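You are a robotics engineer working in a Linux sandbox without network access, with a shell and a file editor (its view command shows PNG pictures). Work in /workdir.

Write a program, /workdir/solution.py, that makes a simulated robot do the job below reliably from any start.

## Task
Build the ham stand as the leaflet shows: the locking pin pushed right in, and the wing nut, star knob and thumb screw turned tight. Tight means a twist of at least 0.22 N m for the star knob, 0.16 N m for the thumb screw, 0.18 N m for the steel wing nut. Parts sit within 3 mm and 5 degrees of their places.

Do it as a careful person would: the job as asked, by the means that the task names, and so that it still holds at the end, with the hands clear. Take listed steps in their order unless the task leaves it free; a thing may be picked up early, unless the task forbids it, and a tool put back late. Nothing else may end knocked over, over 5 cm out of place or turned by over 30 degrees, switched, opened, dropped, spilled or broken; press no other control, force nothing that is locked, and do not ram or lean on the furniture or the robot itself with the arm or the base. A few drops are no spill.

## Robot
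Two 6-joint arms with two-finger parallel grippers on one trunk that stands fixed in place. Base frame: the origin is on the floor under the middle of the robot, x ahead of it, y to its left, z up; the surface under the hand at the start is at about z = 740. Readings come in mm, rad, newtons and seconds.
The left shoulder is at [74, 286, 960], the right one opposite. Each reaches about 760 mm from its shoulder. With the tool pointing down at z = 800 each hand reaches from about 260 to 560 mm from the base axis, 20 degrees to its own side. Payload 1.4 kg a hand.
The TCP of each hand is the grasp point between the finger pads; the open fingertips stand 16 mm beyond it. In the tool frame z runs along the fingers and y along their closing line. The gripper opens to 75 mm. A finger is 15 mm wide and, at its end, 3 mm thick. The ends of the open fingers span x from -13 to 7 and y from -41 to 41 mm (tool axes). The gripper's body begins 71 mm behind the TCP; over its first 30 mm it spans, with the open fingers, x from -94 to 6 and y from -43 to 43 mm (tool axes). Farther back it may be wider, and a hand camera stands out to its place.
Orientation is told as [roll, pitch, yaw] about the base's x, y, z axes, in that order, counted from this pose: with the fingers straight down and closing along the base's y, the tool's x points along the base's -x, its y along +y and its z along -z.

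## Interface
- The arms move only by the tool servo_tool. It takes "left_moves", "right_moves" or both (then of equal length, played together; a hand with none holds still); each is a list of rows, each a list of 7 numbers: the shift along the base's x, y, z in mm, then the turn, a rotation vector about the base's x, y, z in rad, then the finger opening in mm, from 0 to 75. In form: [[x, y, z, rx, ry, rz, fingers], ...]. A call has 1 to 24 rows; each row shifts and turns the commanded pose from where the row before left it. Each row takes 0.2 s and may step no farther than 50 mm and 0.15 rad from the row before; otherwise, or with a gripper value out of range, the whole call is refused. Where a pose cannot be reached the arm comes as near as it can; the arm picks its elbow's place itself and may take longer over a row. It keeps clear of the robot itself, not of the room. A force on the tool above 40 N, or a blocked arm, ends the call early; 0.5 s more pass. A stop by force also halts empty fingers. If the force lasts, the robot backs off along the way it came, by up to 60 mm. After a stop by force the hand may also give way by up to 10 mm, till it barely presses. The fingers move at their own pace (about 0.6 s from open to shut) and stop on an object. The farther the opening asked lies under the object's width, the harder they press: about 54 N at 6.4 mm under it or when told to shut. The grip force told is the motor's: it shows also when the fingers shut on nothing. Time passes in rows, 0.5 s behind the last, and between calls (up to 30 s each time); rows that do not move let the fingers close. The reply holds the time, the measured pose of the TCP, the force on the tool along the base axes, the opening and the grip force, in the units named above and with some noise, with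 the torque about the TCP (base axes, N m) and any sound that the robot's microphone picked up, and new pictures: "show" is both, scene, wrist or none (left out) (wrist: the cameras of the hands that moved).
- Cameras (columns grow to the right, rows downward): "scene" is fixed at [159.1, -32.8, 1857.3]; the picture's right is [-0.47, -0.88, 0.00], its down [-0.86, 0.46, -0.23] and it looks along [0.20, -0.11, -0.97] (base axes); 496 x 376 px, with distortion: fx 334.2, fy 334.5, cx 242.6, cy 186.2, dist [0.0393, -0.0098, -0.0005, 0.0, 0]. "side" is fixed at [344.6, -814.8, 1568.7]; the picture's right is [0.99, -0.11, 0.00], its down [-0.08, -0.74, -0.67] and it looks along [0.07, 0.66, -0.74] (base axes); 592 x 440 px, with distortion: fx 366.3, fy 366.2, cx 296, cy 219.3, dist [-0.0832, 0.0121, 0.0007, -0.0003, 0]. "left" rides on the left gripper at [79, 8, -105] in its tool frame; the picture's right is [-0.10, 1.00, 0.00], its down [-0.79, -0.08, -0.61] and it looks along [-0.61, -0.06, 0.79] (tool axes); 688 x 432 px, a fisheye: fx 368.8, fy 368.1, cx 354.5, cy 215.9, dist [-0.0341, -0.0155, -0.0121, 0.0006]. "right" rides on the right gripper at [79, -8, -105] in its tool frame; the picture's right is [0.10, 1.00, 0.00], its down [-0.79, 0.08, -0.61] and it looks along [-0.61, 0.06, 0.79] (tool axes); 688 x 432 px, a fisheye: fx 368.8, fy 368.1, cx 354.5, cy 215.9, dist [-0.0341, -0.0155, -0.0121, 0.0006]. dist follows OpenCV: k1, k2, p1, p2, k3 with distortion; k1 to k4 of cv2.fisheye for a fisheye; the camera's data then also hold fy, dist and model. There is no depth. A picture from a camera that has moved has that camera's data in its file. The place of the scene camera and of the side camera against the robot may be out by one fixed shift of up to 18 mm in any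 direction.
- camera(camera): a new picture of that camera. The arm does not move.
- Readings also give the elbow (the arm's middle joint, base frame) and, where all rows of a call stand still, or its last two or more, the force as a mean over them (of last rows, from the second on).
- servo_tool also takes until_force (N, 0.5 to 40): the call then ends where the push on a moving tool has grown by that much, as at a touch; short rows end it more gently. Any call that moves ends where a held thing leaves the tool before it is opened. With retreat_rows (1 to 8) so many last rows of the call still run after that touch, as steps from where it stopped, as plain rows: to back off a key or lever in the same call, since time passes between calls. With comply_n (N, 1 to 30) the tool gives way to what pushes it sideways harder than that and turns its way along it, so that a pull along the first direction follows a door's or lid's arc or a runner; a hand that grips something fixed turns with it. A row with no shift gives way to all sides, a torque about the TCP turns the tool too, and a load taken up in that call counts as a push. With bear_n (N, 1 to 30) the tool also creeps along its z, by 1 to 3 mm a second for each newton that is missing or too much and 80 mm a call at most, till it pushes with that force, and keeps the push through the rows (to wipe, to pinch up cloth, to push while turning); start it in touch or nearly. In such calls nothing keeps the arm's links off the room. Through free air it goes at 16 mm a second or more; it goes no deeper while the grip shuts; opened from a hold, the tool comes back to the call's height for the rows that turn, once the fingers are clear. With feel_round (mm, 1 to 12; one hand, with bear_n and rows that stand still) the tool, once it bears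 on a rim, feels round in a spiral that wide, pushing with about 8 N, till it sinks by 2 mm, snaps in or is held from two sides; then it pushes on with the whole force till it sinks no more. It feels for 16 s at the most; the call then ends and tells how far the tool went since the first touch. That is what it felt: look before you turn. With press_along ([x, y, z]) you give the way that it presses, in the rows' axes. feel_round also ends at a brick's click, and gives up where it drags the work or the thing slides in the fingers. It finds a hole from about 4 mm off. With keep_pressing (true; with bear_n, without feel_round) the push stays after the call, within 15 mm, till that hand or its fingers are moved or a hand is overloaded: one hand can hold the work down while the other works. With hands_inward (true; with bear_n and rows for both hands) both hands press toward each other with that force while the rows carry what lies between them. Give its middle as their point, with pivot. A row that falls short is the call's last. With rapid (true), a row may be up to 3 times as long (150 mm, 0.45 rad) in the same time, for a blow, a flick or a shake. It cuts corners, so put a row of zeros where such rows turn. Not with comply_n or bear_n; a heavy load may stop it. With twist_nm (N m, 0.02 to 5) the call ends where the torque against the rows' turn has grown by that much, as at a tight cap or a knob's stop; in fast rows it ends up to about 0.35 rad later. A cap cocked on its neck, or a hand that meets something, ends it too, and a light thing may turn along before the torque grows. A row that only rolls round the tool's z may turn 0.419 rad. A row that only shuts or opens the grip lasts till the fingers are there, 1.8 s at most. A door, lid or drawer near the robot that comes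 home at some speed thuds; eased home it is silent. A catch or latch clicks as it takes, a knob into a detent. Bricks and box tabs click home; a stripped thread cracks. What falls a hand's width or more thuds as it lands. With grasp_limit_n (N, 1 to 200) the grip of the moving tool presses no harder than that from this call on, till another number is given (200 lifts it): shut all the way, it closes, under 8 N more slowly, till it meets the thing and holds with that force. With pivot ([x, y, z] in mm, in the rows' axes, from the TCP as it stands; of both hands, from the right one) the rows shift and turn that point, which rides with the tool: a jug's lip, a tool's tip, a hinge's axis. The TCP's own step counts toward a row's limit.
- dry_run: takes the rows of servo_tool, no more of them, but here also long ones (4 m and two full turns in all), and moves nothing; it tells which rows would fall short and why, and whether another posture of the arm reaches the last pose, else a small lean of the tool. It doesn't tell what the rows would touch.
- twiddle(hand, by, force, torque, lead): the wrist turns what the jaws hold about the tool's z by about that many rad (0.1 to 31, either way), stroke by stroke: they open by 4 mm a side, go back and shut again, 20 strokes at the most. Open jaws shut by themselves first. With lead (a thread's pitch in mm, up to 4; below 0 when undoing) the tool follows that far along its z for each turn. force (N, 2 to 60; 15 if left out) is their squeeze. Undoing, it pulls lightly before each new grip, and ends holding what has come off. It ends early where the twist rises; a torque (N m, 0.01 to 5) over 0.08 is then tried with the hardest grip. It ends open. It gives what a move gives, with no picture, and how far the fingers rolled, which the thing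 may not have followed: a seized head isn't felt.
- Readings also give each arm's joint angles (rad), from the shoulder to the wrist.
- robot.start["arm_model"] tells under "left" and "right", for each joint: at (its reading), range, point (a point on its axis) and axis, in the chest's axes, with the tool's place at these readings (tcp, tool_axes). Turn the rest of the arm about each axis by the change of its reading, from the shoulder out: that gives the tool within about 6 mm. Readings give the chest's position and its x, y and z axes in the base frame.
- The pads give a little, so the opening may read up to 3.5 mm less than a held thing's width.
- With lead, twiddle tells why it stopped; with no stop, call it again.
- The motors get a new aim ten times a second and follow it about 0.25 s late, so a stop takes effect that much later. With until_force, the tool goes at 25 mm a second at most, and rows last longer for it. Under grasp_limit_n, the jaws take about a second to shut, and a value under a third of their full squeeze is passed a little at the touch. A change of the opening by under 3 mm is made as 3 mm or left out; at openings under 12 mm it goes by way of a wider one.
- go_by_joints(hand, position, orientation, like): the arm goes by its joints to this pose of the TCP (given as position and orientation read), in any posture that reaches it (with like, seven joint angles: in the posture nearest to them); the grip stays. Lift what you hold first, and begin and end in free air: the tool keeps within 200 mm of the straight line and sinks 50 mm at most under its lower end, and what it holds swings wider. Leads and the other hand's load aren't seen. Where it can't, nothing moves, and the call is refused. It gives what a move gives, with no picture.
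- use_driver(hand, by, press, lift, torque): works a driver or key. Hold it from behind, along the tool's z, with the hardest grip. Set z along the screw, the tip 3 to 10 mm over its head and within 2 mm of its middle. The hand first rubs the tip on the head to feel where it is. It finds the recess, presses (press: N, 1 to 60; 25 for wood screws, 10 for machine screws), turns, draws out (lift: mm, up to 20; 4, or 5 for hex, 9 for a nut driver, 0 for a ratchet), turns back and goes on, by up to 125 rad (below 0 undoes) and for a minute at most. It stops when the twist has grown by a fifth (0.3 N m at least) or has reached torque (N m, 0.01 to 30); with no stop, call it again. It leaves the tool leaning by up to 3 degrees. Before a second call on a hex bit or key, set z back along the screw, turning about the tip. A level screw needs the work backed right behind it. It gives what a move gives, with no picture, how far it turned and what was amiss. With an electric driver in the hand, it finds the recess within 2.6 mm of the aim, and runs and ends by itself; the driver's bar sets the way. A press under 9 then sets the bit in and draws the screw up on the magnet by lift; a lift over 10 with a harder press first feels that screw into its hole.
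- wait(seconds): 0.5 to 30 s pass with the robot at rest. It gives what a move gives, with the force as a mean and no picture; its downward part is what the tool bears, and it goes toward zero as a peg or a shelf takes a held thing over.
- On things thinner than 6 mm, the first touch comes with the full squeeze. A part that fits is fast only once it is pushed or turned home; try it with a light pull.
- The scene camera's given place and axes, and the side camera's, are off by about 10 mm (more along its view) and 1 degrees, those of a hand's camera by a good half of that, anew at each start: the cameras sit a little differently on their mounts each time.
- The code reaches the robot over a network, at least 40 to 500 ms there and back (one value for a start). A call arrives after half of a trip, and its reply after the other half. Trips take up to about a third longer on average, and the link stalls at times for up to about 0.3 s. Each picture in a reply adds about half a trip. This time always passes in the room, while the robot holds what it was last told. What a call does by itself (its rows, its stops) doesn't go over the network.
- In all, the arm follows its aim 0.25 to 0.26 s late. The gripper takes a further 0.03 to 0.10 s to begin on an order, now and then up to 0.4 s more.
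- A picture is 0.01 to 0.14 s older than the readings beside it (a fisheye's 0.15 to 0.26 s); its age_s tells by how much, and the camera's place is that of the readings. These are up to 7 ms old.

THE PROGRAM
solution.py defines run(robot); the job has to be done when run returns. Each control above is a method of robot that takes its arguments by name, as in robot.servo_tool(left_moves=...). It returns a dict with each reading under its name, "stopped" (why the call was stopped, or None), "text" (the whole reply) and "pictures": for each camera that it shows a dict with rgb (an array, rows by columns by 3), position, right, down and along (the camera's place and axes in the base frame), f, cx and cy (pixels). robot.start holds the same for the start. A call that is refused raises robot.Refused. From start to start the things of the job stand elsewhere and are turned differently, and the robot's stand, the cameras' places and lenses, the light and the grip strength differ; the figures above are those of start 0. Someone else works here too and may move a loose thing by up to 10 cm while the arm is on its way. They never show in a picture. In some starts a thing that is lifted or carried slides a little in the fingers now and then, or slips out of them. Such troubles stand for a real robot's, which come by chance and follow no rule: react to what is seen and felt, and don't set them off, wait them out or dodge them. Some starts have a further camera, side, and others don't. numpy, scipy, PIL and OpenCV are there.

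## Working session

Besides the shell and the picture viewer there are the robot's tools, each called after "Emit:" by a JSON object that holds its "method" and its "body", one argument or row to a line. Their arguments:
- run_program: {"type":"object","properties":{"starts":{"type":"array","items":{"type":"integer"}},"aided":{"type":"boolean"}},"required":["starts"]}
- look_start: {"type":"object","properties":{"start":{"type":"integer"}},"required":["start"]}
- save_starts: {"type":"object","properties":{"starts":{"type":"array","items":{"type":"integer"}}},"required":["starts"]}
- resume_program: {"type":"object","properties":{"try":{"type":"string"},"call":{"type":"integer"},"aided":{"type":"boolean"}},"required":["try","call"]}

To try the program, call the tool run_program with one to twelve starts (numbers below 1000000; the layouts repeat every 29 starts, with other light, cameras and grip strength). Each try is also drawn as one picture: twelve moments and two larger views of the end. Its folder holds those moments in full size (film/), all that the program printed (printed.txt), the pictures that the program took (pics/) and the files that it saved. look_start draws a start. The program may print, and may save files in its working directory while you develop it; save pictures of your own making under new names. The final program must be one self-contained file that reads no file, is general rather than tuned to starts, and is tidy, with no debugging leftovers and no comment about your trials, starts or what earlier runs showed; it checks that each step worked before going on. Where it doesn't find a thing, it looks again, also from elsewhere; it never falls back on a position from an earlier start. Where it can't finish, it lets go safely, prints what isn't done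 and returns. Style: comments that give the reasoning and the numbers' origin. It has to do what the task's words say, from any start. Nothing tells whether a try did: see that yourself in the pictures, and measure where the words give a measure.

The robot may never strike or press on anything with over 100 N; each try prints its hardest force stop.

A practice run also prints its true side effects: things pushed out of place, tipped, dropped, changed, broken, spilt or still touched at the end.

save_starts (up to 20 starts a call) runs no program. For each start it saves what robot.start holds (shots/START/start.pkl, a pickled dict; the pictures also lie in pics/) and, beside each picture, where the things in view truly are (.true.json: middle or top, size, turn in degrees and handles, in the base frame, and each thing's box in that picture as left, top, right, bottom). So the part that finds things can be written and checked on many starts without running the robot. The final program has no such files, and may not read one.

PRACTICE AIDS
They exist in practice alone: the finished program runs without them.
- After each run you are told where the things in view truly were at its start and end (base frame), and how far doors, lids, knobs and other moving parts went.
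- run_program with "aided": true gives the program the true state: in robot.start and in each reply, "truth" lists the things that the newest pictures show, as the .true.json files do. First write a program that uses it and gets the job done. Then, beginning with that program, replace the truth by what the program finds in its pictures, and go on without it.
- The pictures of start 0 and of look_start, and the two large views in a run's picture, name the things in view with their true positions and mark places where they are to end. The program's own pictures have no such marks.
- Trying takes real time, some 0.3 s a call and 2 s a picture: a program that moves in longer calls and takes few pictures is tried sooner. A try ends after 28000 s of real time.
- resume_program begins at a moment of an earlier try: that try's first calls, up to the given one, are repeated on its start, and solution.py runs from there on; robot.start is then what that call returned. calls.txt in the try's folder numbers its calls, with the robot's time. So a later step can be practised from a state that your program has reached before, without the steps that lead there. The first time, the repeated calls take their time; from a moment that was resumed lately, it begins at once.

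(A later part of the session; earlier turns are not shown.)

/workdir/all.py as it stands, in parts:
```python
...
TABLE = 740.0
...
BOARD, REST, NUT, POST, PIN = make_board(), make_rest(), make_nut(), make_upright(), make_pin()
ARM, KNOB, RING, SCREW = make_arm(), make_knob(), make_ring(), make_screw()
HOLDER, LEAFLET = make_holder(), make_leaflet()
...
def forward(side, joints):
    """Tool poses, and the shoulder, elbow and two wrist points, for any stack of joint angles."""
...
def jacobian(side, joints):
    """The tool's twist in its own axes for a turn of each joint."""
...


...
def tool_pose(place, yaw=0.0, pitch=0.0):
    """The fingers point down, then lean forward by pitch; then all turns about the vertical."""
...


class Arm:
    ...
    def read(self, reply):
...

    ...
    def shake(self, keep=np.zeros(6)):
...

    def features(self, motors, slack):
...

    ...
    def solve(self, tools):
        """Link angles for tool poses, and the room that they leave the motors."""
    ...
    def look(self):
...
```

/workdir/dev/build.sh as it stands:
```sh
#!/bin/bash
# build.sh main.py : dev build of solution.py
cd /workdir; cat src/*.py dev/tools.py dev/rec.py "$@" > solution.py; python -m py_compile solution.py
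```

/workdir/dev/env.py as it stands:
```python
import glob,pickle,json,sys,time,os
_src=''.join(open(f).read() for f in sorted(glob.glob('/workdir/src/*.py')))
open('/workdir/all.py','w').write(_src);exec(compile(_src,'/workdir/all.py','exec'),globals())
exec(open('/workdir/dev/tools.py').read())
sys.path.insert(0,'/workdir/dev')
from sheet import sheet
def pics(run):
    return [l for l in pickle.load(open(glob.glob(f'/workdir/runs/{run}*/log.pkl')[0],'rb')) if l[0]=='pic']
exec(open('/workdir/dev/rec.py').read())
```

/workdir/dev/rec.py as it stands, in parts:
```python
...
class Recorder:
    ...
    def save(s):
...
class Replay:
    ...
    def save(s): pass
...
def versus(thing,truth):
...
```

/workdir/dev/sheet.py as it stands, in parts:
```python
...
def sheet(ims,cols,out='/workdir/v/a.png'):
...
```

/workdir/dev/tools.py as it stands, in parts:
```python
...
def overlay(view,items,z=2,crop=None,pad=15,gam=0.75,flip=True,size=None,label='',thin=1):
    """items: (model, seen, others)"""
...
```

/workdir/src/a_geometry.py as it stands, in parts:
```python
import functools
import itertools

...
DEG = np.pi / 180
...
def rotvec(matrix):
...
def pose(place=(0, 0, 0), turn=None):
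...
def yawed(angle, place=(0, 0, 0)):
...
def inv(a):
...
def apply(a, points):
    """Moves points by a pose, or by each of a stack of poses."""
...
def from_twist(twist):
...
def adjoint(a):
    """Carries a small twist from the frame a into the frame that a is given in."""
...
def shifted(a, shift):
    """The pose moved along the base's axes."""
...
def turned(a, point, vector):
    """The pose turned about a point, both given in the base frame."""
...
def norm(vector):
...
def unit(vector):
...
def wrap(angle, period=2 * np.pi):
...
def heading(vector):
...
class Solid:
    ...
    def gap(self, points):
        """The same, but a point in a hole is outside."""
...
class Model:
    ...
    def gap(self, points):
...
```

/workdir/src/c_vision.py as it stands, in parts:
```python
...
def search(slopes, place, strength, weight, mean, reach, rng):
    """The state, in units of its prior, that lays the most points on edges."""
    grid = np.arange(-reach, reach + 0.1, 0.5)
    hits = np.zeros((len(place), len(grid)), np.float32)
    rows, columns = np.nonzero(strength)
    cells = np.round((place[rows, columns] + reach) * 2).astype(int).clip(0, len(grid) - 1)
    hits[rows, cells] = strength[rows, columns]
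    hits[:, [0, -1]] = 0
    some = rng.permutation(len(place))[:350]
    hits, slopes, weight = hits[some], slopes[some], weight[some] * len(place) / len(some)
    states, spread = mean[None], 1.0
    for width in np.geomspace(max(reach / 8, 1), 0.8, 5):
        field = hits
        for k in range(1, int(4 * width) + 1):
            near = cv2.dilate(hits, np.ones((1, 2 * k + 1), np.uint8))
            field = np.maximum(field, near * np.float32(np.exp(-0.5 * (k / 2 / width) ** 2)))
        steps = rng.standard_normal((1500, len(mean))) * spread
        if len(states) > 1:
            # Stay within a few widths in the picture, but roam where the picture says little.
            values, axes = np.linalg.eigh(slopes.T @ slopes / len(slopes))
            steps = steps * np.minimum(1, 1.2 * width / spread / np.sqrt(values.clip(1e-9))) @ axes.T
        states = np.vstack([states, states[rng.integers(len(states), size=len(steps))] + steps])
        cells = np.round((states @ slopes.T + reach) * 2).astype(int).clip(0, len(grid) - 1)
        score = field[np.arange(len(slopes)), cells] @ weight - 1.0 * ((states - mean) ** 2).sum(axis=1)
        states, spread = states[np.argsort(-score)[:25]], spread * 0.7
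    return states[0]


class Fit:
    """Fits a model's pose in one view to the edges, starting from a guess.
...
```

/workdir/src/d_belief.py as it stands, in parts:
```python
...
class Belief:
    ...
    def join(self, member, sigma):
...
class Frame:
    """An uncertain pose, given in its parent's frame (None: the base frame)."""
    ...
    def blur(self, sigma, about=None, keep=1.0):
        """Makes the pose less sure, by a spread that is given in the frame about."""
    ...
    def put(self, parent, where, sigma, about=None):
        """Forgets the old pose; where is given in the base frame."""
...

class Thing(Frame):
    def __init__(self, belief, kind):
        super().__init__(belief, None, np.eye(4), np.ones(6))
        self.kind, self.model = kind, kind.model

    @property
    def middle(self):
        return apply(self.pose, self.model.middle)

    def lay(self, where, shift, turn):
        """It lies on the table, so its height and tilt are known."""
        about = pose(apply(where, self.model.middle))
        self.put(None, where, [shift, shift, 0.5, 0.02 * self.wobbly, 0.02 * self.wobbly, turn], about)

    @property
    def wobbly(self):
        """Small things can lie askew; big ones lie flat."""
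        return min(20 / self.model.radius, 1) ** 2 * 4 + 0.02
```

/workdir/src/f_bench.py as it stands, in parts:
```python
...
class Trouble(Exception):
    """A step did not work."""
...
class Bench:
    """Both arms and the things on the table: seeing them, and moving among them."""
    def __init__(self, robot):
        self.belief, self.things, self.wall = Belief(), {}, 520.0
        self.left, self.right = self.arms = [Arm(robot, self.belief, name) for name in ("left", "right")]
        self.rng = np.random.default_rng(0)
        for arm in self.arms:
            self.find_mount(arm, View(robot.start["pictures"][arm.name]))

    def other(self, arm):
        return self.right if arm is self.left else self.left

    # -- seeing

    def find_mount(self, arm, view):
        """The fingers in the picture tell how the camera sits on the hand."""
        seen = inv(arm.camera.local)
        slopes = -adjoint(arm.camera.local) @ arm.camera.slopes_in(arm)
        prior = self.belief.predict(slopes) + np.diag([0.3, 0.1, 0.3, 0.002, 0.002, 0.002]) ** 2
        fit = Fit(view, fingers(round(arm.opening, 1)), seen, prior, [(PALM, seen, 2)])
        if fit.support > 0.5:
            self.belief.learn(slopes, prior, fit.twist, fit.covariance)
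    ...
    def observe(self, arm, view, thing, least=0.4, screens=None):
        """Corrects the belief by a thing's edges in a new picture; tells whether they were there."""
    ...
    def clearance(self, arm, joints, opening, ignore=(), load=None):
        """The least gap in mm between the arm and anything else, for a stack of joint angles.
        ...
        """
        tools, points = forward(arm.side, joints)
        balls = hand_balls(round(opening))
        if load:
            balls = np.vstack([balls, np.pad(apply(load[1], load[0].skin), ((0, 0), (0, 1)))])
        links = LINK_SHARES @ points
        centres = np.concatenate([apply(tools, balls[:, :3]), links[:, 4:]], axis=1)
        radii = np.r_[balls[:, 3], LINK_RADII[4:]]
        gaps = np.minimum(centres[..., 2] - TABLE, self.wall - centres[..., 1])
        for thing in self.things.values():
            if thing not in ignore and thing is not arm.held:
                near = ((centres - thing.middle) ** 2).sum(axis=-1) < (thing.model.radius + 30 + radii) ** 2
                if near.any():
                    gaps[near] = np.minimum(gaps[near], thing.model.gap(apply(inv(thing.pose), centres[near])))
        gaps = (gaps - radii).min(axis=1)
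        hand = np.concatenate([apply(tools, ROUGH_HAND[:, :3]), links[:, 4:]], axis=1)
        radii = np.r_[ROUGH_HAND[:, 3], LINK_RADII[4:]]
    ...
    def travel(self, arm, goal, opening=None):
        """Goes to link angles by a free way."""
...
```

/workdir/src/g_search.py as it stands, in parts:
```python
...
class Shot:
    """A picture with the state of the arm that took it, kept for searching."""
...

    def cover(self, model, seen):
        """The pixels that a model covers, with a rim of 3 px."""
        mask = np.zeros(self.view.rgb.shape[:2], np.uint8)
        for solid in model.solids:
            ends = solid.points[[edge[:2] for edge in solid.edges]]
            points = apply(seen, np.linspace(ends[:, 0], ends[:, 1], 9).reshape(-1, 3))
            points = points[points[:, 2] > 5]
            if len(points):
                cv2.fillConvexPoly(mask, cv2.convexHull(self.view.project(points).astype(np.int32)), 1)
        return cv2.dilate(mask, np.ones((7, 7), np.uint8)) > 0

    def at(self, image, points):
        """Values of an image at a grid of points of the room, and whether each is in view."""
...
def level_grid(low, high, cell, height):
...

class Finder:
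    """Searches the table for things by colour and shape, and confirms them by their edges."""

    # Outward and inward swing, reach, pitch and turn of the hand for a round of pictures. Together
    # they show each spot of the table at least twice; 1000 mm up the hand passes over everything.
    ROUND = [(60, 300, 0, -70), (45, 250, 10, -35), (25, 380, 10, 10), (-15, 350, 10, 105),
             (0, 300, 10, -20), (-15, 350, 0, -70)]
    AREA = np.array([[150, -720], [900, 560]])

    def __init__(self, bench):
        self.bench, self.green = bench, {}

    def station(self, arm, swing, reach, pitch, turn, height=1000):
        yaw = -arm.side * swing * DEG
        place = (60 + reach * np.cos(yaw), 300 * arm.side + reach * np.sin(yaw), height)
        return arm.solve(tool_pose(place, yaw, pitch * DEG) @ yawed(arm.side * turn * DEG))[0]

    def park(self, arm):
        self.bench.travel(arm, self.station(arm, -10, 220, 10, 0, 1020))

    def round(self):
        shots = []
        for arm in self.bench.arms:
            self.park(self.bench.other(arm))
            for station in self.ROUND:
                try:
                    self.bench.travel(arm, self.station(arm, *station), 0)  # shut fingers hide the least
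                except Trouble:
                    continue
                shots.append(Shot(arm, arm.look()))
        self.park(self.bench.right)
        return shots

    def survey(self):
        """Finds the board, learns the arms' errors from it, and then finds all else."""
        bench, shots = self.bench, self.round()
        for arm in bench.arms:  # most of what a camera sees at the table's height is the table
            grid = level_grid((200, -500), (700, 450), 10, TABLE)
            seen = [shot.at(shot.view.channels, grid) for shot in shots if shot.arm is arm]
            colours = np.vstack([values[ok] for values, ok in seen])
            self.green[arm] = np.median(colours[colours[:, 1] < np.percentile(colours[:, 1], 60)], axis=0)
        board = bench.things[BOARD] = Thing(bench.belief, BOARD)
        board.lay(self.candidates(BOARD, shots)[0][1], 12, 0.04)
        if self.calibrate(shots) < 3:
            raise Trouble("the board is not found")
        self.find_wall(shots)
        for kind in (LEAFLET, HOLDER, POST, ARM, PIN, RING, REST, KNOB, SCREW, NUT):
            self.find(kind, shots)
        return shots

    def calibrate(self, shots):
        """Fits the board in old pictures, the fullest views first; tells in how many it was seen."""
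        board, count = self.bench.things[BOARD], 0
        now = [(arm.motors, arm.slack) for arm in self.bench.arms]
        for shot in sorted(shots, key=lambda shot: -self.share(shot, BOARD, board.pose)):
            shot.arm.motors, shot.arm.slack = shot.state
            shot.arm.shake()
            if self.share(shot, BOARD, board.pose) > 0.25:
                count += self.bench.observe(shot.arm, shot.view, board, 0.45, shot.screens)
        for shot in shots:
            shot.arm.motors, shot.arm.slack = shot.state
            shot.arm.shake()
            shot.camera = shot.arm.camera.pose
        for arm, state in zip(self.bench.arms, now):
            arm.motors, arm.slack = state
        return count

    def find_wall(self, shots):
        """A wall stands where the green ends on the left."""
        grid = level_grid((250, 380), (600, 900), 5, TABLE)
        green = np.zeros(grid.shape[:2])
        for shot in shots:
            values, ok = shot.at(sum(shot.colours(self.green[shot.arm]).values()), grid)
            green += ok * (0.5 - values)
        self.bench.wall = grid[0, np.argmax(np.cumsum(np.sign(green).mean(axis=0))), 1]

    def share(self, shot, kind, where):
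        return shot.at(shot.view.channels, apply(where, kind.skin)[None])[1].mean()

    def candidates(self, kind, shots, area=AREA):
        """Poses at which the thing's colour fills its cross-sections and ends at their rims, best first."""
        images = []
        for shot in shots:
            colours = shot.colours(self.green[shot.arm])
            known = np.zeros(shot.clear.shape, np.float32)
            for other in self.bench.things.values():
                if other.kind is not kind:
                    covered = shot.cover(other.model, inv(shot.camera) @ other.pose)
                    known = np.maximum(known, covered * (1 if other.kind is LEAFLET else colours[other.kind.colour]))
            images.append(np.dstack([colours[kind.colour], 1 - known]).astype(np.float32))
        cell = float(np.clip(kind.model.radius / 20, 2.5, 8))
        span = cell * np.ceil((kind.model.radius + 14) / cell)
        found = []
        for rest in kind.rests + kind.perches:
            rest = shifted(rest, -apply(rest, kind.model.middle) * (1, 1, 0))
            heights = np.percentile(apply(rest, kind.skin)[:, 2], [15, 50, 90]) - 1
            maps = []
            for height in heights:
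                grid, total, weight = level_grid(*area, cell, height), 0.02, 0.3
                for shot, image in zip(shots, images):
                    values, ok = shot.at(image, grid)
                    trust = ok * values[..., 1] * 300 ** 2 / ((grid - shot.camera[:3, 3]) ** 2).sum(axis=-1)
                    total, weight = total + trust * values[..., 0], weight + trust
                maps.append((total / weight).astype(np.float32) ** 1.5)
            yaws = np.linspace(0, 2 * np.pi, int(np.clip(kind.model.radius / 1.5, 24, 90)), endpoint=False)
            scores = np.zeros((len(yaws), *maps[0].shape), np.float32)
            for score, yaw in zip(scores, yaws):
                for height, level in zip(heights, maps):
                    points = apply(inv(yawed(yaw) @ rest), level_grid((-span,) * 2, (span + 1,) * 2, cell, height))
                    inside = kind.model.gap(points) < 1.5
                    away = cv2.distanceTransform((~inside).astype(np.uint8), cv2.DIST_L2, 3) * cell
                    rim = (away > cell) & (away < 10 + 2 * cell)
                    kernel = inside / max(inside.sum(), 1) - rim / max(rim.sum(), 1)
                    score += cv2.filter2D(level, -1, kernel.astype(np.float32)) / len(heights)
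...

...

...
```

View /workdir/v/a.png

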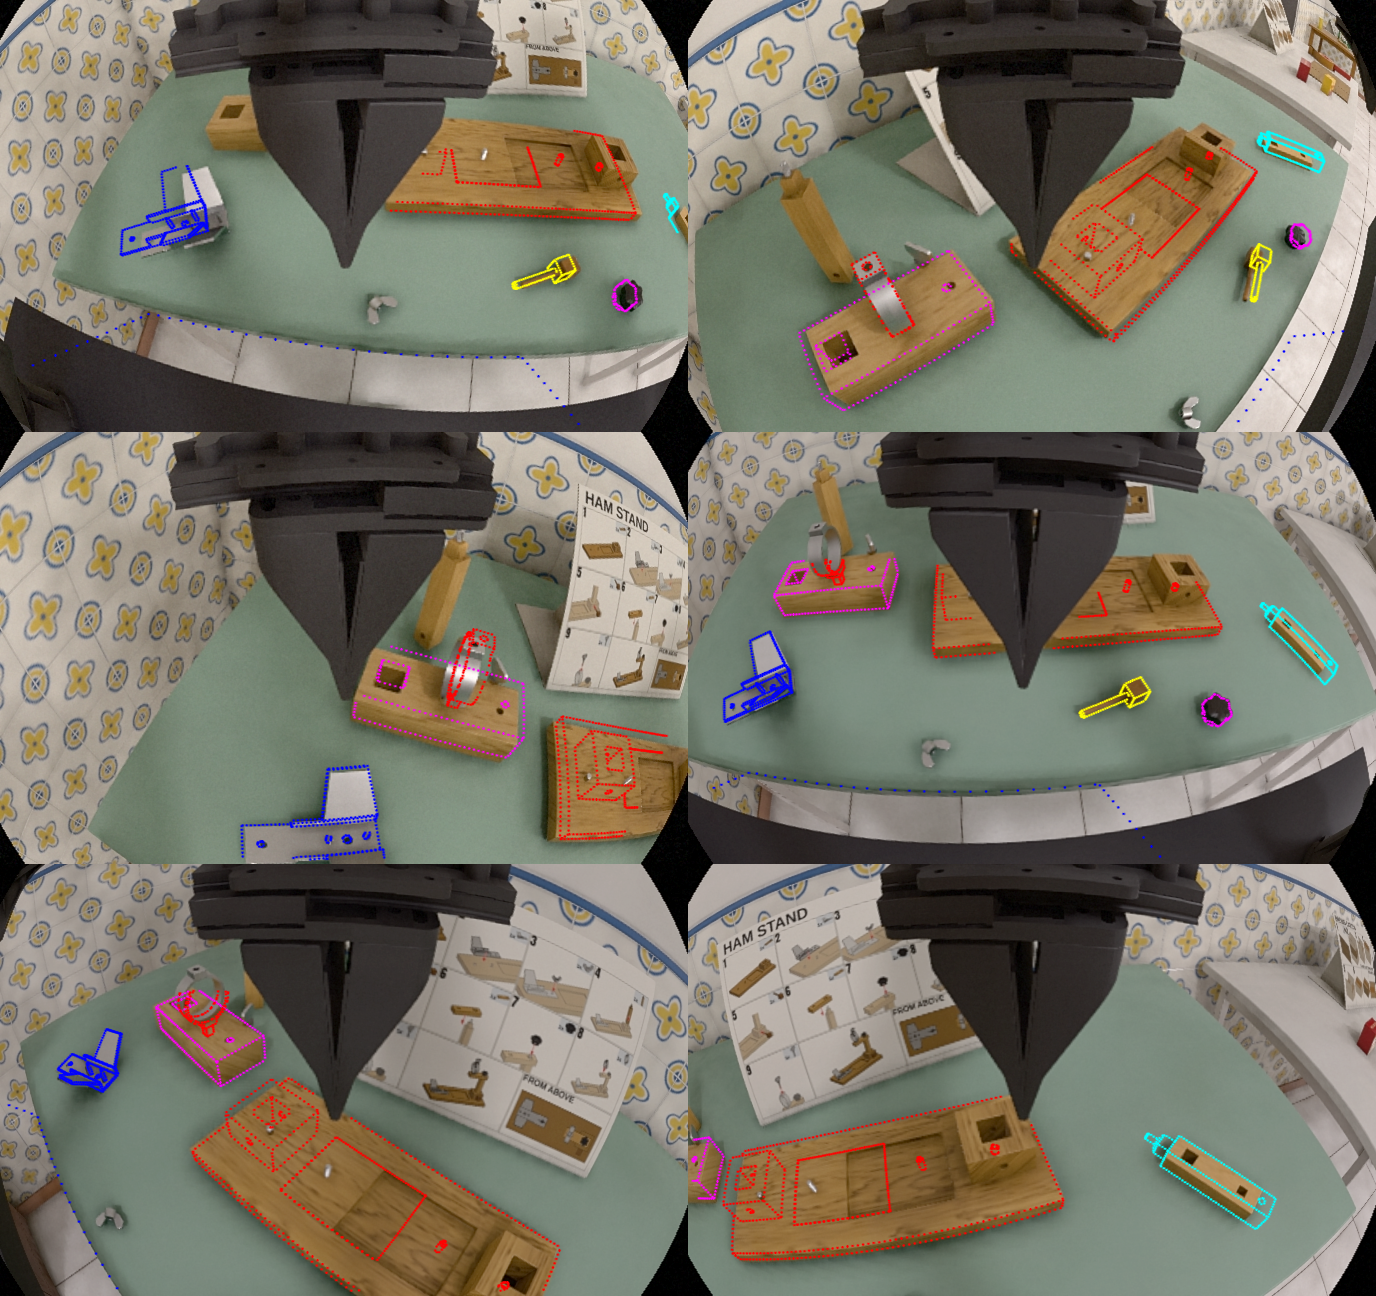

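```bash
cd /workdir; python - <<'E'
s=open('/workdir/src/g_search.py').read()
a=s.index('class Finder:')
s=s[:a]+'''class Finder:
    """Searches the table for things by colour and shape, and confirms them by their edges."""

    # Inward swing, reach, pitch and inward turn of the hand for a round of pictures. Together
    # they show each spot of the table at least twice; 1000 mm up the hand passes over everything.
    ROUND = [(60, 300, 0, -70), (45, 250, 10, -35), (25, 380, 10, 10), (-15, 350, 10, 105),
             (0, 300, 10, -20), (-15, 350, 0, -70)]

    def __init__(self, bench):
        self.bench, self.green = bench, {}

    def station(self, arm, swing, reach, pitch, turn, height=1000):
        yaw = -arm.side * swing * DEG
        place = (60 + reach * np.cos(yaw), 300 * arm.side + reach * np.sin(yaw), height)
        return arm.solve(tool_pose(place, yaw, pitch * DEG) @ yawed(arm.side * turn * DEG))[0]

    def park(self, arm):
        goal = self.station(arm, -10, 220, 10, 0, 1020)
        if abs(arm.joints - goal).max() > 0.1:
            self.bench.travel(arm, goal)

    def round(self):
        shots = []
        for arm in self.bench.arms:
            self.park(self.bench.other(arm))
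            for station in self.ROUND:
                with contextlib.suppress(Trouble):
                    self.bench.travel(arm, self.station(arm, *station), 0)  # shut fingers hide the least
                    shots.append(Shot(arm, arm.look()))
        return shots

    def survey(self):
        """Finds the board, learns the arms' errors from it, and then finds all else."""
        bench, shots = self.bench, self.round()
        self.find_table(shots)
        self.find_board(shots)
        for arm in bench.arms[::-1]:
            self.park(bench.other(arm))
            for _ in range(5):
                with contextlib.suppress(Trouble):
                    bench.travel(arm, self.telling_view(arm))
                    view = arm.look()
                    bench.observe(arm, view, bench.things[BOARD])
                    shots.append(Shot(arm, view))
        for shot in shots:
            with shot.revisit():
                shot.camera = shot.arm.camera.pose
        self.find_table(shots)
        for kind in (LEAFLET, HOLDER, ARM, POST, PIN, RING, REST, KNOB, SCREW, NUT):
            self.find(kind, shots)
        bench.floor = TABLE
        return shots

    def find_table(self, shots):
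        """The table's colour in each camera, and where that colour ends."""
        grid = level_grid((100, -900), (1100, 900), 8, TABLE)
        votes = np.zeros(grid.shape[:2])
        for arm in self.bench.arms:
            seen = [(shot, *shot.at(shot.view.channels, grid)) for shot in shots if shot.arm is arm]
            # Nothing else there has so little red in it as the table.
            middle = (abs(grid[..., :2] - (450, 0)) < (250, 450)).all(axis=-1)
            colours = np.vstack([values[ok & middle] for _, values, ok in seen])
            self.green[arm] = np.median(colours[colours[:, 1] < np.percentile(colours[:, 1], 60)], axis=0)
            for shot, values, ok in seen:
                votes += ok * np.where(abs(values - self.green[arm])[..., 1:].max(axis=-1) < 0.07, 1, -1)
        rows, columns = np.nonzero(cv2.erode((votes > 0).astype(np.uint8), np.ones((5, 5), np.uint8)))
        self.bench.area = np.percentile(grid[rows, columns, :2], [0.2, 99.8], axis=0) + [[-16], [16]]

    def find_board(self, shots):
        bench = self.bench
        guess = self.candidates(BOARD, shots)[0][1]
        shots = sorted(shots, key=lambda shot: -self.share(shot, BOARD, guess))
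        # Before they are calibrated, the cameras are up to 20 mm and some degrees off.
        ends = [self.weigh(BOARD, guess @ turn, shots, [10, 10, 8, 0.03, 0.03, 0.04]) for turn in BOARD.alike]
        board = bench.add(BOARD)
        bench.table.blur([15, 15, 0, 0, 0, 0.04], guess)
        board.lay(max(ends, key=lambda end: end[0])[1], 0.1, 0.0005)
        count = 0
        for shot in shots:
            if self.share(shot, BOARD, board.pose) > 0.3:
                with shot.revisit():
                    count += bench.observe(shot.arm, shot.view, board, 0.5, shot.screens)
        if count < 3:
            raise Trouble("the board is not found")

    def telling_view(self, arm):
        """Link angles that show the board and at which the arm's pose is least sure."""
        bench, board = self.bench, self.bench.things[BOARD]
        joints = bench.rng.uniform([-0.4, -0.8, 0.7, -0.6, 0.6, -1.8], [1.1, 1.0, 2.4, 1.4, 2.5, 1.8], (3000, 6))
        tools = forward(arm.side, joints)[0]
        seen = apply(inv(tools @ arm.camera.local), board.middle[None])[:, 0]
        # The middle of the picture's free half lies 16 degrees above its centre.
        good = (unit(seen) @ (0, -0.28, 0.96) > 0.95) & (seen[:, 2] < 480) & (tools[:, 0, 3] < 520)
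        joints = joints[good & (arm.solve(tools)[1] > 0.08)][:60]
        joints = joints[bench.clearance(arm, joints, arm.opening) > 20]
        if not len(joints):
            raise Trouble("no view of the board")
        doubts = []
        for angles in joints:
            slopes = arm.features(angles, np.sign(arm.joints - angles))[:, :-6]
            doubt = slopes @ bench.belief.covariance[arm.slot, arm.slot][:-6, :-6] @ slopes.T
            lever = np.diag([1, 1, 1, 150, 150, 150]) @ jacobian(arm.side, angles)
            doubts.append(np.trace(lever @ doubt @ lever.T))
        return joints[np.argmax(doubts)]

    def share(self, shot, kind, where):
        return shot.at(shot.view.channels, apply(where, kind.skin)[None])[1].mean()

    def candidates(self, kind, shots, area=None):
        """Poses at which the thing's colour fills its cross-sections and ends at their rims, best first."""
        images = []
        for shot in shots:  # what is explained by a known thing says nothing
            colours = shot.colours(self.green[shot.arm])
            known = np.zeros(shot.clear.shape, np.float32)
            for other in self.bench.things.values():
                if other.kind is not kind:
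                    covered = shot.cover(other.model, inv(shot.camera) @ other.pose)
                    known = np.maximum(known, covered * (1 if other.kind is LEAFLET else colours[other.kind.colour]))
            images.append(np.dstack([colours[kind.colour], 1 - known]).astype(np.float32))
        low, high = self.bench.area if area is None else np.clip(area, *self.bench.area)
        cell = float(np.clip(kind.model.radius / 18, 2.5, 8))
        pad = int((kind.model.radius + 30) / cell)
        yaws = np.linspace(0, 2 * np.pi, int(np.clip(kind.model.radius / 2, 24, 72)), endpoint=False)
        rng, found = np.random.default_rng(0), []
        for rest in kind.rests + kind.perches:
            rest = shifted(rest, -apply(rest, kind.model.middle) * (1, 1, 0))
            levels = []
            for height in np.percentile(apply(rest, kind.skin)[:, 2], [15, 50, 85]) - 1:
                grid, total, weight = level_grid(low, high, cell, height), 0.02, 0.3
                for shot, image in zip(shots, images):
                    values, ok = shot.at(image, grid)
                    trust = ok * values[..., 1] * 300 ** 2 / ((grid - shot.camera[:3, 3]) ** 2).sum(axis=-1)
                    total, weight = total + trust * values[..., 0], weight + trust
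                local = level_grid((-pad * cell,) * 2, (pad * cell,) * 2, cell, height)
                inside = kind.model.gap(apply(inv(rest), local)) < 1.5
                away = cv2.distanceTransform((~inside).astype(np.uint8), cv2.DIST_L2, 3) * cell
                rim = (away > cell) & (away < 8 + 2 * cell)
                levels.append((np.pad((total / weight) ** 1.5, 2 * pad, constant_values=0.2).astype(np.float32),
                               [rng.permutation(local[part])[:70] for part in (inside, rim)]))
            # Only spots with much of the colour about them are worth all the turns.
            size = 2 * int(0.4 * kind.model.radius / cell) + 3
            dense = cv2.blur(sum(level for level, _ in levels), (size, size))[2 * pad:-2 * pad, 2 * pad:-2 * pad]
            dense -= 0.7 * cv2.blur(dense, (3 * size, 3 * size))
            i, j = np.unravel_index(np.argsort(-dense, axis=None)[:2500], dense.shape)
            scores = np.zeros((len(yaws), len(i)))
            for score, yaw in zip(scores, yaws):
                for level, parts in levels:
                    for sign, points in zip((1, -1), parts):
                        steps = np.round(apply(yawed(yaw), points)[:, :2] / cell).astype(int) + 2 * pad
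                        cells = (i * level.shape[1] + j)[:, None] + steps @ (level.shape[1], 1)
                        score += sign * level.ravel()[cells].mean(axis=1) / len(levels)
            for _ in range(3):
                k, n = np.unravel_index(scores.argmax(), scores.shape)
                found.append((scores[k, n], yawed(yaws[k], grid[i[n], j[n]] * (1, 1, 0)) @ rest))
                near = np.hypot(i - i[n], j - j[n]) * cell < 0.3 * kind.model.radius + 8
                for turn in kind.same:
                    twin = found[-1][1] @ turn @ inv(rest)
                    if twin[2, 2] > 0.9:
                        scores[np.outer(abs(wrap(yaws - heading(twin[:3, 0]))) < 0.7, near)] = -1
        return sorted(found, key=lambda entry: -entry[0])

    def weigh(self, kind, where, shots, sigma=None):
        """Fits a guess in the three best pictures; gives the evidence and the mean of the fitted poses."""
        middle = apply(where, kind.model.middle)
        shots = sorted(shots, key=lambda shot: -self.share(shot, kind, where) / norm(shot.camera[:3, 3] - middle))[:3]
        size = max(kind.model.radius / 70, 1)
        root = adjoint(inv(where) @ pose(middle)) * (sigma or [3 * size, 3 * size, 1.5, 0.012, 0.012, 0.12 / size])
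        fits = []
        for shot in shots:
            back = inv(shot.camera)
            screens = shot.screens + [(other.model, back @ other.pose, -0.3)
                                      for other in self.bench.things.values() if other.kind is not kind]
            fits.append(Fit(shot.view, kind.model, back @ where, root @ root.T, screens))
        weights = np.array([max(fit.evidence, 0) + 1e-3 for fit in fits])
        moved = where @ from_twist(weights @ [fit.twist for fit in fits] / weights.sum())
        turn = rotvec(moved[:3, :3] @ where[:3, :3].T)[2]
        where = shifted(turned(where, middle, turn * Z), (apply(moved, kind.model.middle) - middle) * (1, 1, 0))
        return sum(fit.evidence for fit in fits) / max(sum(fit.count for fit in fits), 10), where

    def find(self, kind, shots, area=None):
        """Looks for a thing in some pictures and, if it is there, believes so."""
        guesses = self.candidates(kind, shots, area)
        best, answer = 0.25, None
        for score, guess in guesses[:5]:
            if score > max(0.7 * guesses[0][0], 0.1):
                for turn in kind.alike:
                    evidence, where = self.weigh(kind, guess @ turn, shots)
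                    if evidence + score > best:
                        best, answer = evidence + score, where
        if answer is not None:
            self.bench.add(kind).lay(answer, 3, min(4 / kind.model.radius, 0.15))
        return answer is not None
'''
s=s.replace('''    def cover(self, model, seen):''','''    @contextlib.contextmanager
    def revisit(self):
        """Thinks of the arm as it stood for this picture."""
        arm = self.arm
        now, (arm.motors, arm.slack) = (arm.motors, arm.slack), self.state
        arm.shake()
        yield
        arm.motors, arm.slack = now
        arm.shake()

    def cover(self, model, seen):''')
open('/workdir/src/g_search.py','w').write(s)
s=open('/workdir/src/a_geometry.py').read()
s=s.replace("import functools\n","import contextlib\nimport functools\n")
open('/workdir/src/a_geometry.py','w').write(s)
s=open('/workdir/src/d_belief.py').read()
a=s.index('class Thing(Frame)')
s=s[:a]+'''class Thing(Frame):
    def __init__(self, table, kind):
        super().__init__(table.belief, table, np.eye(4), np.ones(6))
        self.table, self.kind, self.model = table, kind, kind.model

    @property
    def middle(self):
        return apply(self.pose, self.model.middle)

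    def lay(self, where, shift, turn):
        """It lies on the table, so its height is known; a small thing may lie askew, a big one can't."""
        tilt = min(40 / self.model.radius ** 2, 0.06)
        self.put(self.table, where, [shift, shift, 0.5, tilt, tilt, turn], pose(apply(where, self.model.middle)))
'''
open('/workdir/src/d_belief.py','w').write(s)
s=open('/workdir/src/f_bench.py').read()
s=s.replace('''        self.belief, self.things, self.wall = Belief(), {}, 520.0
''','''        self.belief, self.things = Belief(), {}
        self.table = Frame(self.belief, None, np.eye(4), np.zeros(6))
        # Until the table is surveyed the hands stay above its tallest part and near the robot.
        self.floor, self.area = TABLE + 190, np.array([[150, -700], [900, 520]])
''').replace("centres[..., 2] - TABLE, self.wall - centres[..., 1])","centres[..., 2] - self.floor, self.area[1, 1] - centres[..., 1])  # a wall is on the left")
s=s.replace('''    # -- seeing
''','''    def add(self, kind):
        if kind not in self.things:
            self.things[kind] = Thing(self.table, kind)
        return self.things[kind]

    # -- seeing
''')
open('/workdir/src/f_bench.py','w').write(s)
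s=open('/workdir/src/c_vision.py').read()
s=s.replace("steps = rng.standard_normal((1500, len(mean)))","steps = rng.standard_normal((800, len(mean)))").replace("[:350]","[:250]")
s=s.replace("cells = np.round((states @ slopes.T + reach) * 2).astype(int).clip(0, len(grid) - 1)\n        score = field[np.arange(len(slopes)), cells] @ weight",
"cells = (np.float32(2 * states) @ np.float32(slopes.T) + (2 * reach + 0.5)).clip(0, len(grid) - 1).astype(np.int32)\n        score = field.ravel()[cells + np.arange(len(slopes), dtype=np.int32) * len(grid)] @ weight")
open('/workdir/src/c_vision.py','w').write(s)
E
cat >> dev/rec.py <<'E'
def spy(B,verbose=True):
    o=B.fit;B.last={}
    def fit(arm,view,thing,screens=None,turn=np.eye(4)):
        f=o(arm,view,thing,screens,turn);B.last[thing.kind]=f
        if verbose: print(f'{arm.name[0]}:{thing.kind.name[-4:]} {f.support:.2f}/{f.count:.0f}/{f.surprise:.0f}',end='; ')
        return f
    B.fit=fit
E
cat > dev/m1.py <<'E'
def run(robot):
    robot=Recorder(robot);B=Bench(robot);F=Finder(B);spy(B,False)
    try:
        F.survey();print(B.area.ravel().round(),' | '.join(versus(t,robot.truth) for t in B.things.values()),'missing',11-len(B.things))
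    finally: robot.save()
E
dev/build.sh dev/m1.py; cd dev; cat > s1.py <<'E'
from env import *
for run in sys.argv[1:]:
    R=Replay(run);B=Bench(R);F=Finder(B);t=time.time();spy(B)
    if run.startswith('012'):
        shots=F.round();F.find_table(shots);F.find_board(shots)
        for shot in shots:
            with shot.revisit(): shot.camera = shot.arm.camera.pose
        F.find_table(shots)
        for kind in (LEAFLET, HOLDER, ARM, POST, PIN, RING, REST, KNOB, SCREW, NUT):F.find(kind, shots)
    else: shots=F.survey()
    print();print(run,B.area.ravel().round(),round(time.time()-t),'s',' | '.join(versus(t,R.truth) for t in B.things.values()),'missing',11-len(B.things))
    out=[overlay(s.view,[(t.model,inv(s.camera)@t.pose,s.screens) for t in B.things.values()],z=1,crop=(0,0,688,432),thin=2) for s in shots]
    sheet([out[i] for i in(0,2,4,6,8,10)],2)
E
export OMP_NUM_THREADS=1; python s1.py 012_start2 012_start7 012_start21 > /tmp/a.txt 2>&1 & python s1.py 012_start24 012_start13 012_start0; wait; cat /tmp/a.txt
```

```text
l:oard 0.70/399/2; r:oard 0.74/518/7; r:oard 0.73/417/10; l:oard 0.71/311/2; l:oard 0.74/321/3; r:oard 0.73/409/7; r:oard 0.76/309/2; r:oard 0.74/276/3; 
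012_start24 [ 180. -772.  892.  516.] 22 s board -5,-11,3 -1 | holder 4,-8,0 -2 | en arm -14,-12,0 -1 | pright 4,-12,0 -2 | ng pin -10,-7,-0 -1 | f ring 4,-8,0 -2 | d rest 3,-7,0 -1 | r knob -15,-8,0 29 |  screw 164,-476,-31 89 | ng nut -4,-6,-0 -1 missing 1
l:oard 0.66/456/1; r:oard 0.67/405/8; r:oard 0.66/343/6; l:oard 0.61/299/1; r:oard 0.65/432/5; l:oard 0.59/275/5; r:oard 0.69/239/2; l:oard 0.68/230/7; 
012_start13 [ 228. -652.  956.  644.] 23 s board 2,10,3 2 | eaflet 1,18,-1 -178 | holder -9,15,0 2 | en arm 14,10,0 2 | pright -7,22,0 -4 | ng pin 4,5,-0 1 | f ring -9,13,0 2 | d rest -9,9,0 2 | r knob 10,8,0 -26 |  screw -5,13,0 1 | ng nut 2,7,-0 2 missing 0
r:oard 0.75/497/1; l:oard 0.65/295/9; r:oard 0.76/425/7; l:oard 0.78/143/9; r:oard 0.72/375/4; l:oard 0.78/228/7; l:oard 0.74/258/5; r:oard 0.69/312/3; r:oard 0.73/203/3; 
012_start0 [ 220. -756.  932.  532.] 24 s board -9,6,3 2 | eaflet -10,11,-0 -179 | holder -19,10,0 1 | en arm 1,3,-0 2 | pright -19,14,0 -3 | ng pin -9,2,-0 0 | f ring -19,9,0 1 | d rest -21,5,0 1 | r knob -6,2,0 -28 | ng nut -13,1,-0 3 missing 1
r:oard 0.72/504/2; l:oard 0.70/416/2; l:oard 0.74/371/1; l:oard 0.69/436/5; r:oard 0.69/405/9; r:oard 0.74/240/10; r:oard 0.89/242/1; 
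012_start2 [ 196. -700.  900.  580.] 22 s board 11,4,3 0 | holder 6,9,0 0 | en arm 12,3,0 0 | pright 4,6,0 0 | ng pin 13,2,-0 0 | f ring 8,9,0 -1 | d rest 6,5,0 0 | r knob 12,3,0 -27 |  screw 5,12,0 1 | ng nut 10,5,-0 2 missing 1
l:oard 0.66/476/1; r:oard 0.80/370/7; r:oard 0.75/473/9; r:oard 0.70/343/2; l:oard 0.69/304/5; l:oard 0.77/227/3; l:oard 0.70/306/8; r:oard 0.67/264/3; 
012_start7 [ 236. -708.  932.  564.] 22 s board -5,-1,3 -0 | holder -3,-0,0 -0 | en arm -8,0,0 -0 | pright -6,-1,0 1 | ng pin -6,-3,-0 -1 | d rest -1,0,0 -0 | r knob -8,-1,0 -30 |  screw -4,-0,0 1 | ng nut -5,-0,-0 -1 missing 2
r:oard 0.74/481/1; l:oard 0.63/360/9; r:oard 0.71/459/6; l:oard 0.74/279/1; r:oard 0.74/357/3; l:oard 0.76/294/6; r:oard 0.71/240/4; l:oard 0.79/185/4; r:oard 0.69/172/4; 
012_start21 [ 220. -700.  940.  588.] 23 s board -8,12,3 2 | eaflet -11,26,-0 -178 | holder -18,15,0 2 | en arm -1,15,0 2 | pright -16,21,0 -87 | ng pin 1,9,-0 1 | f ring -18,14,0 1 | d rest -19,11,0 1 | r knob 3,11,0 -27 |  screw -17,13,8 2 | ng nut -15,7,-0 5 missing 0
```

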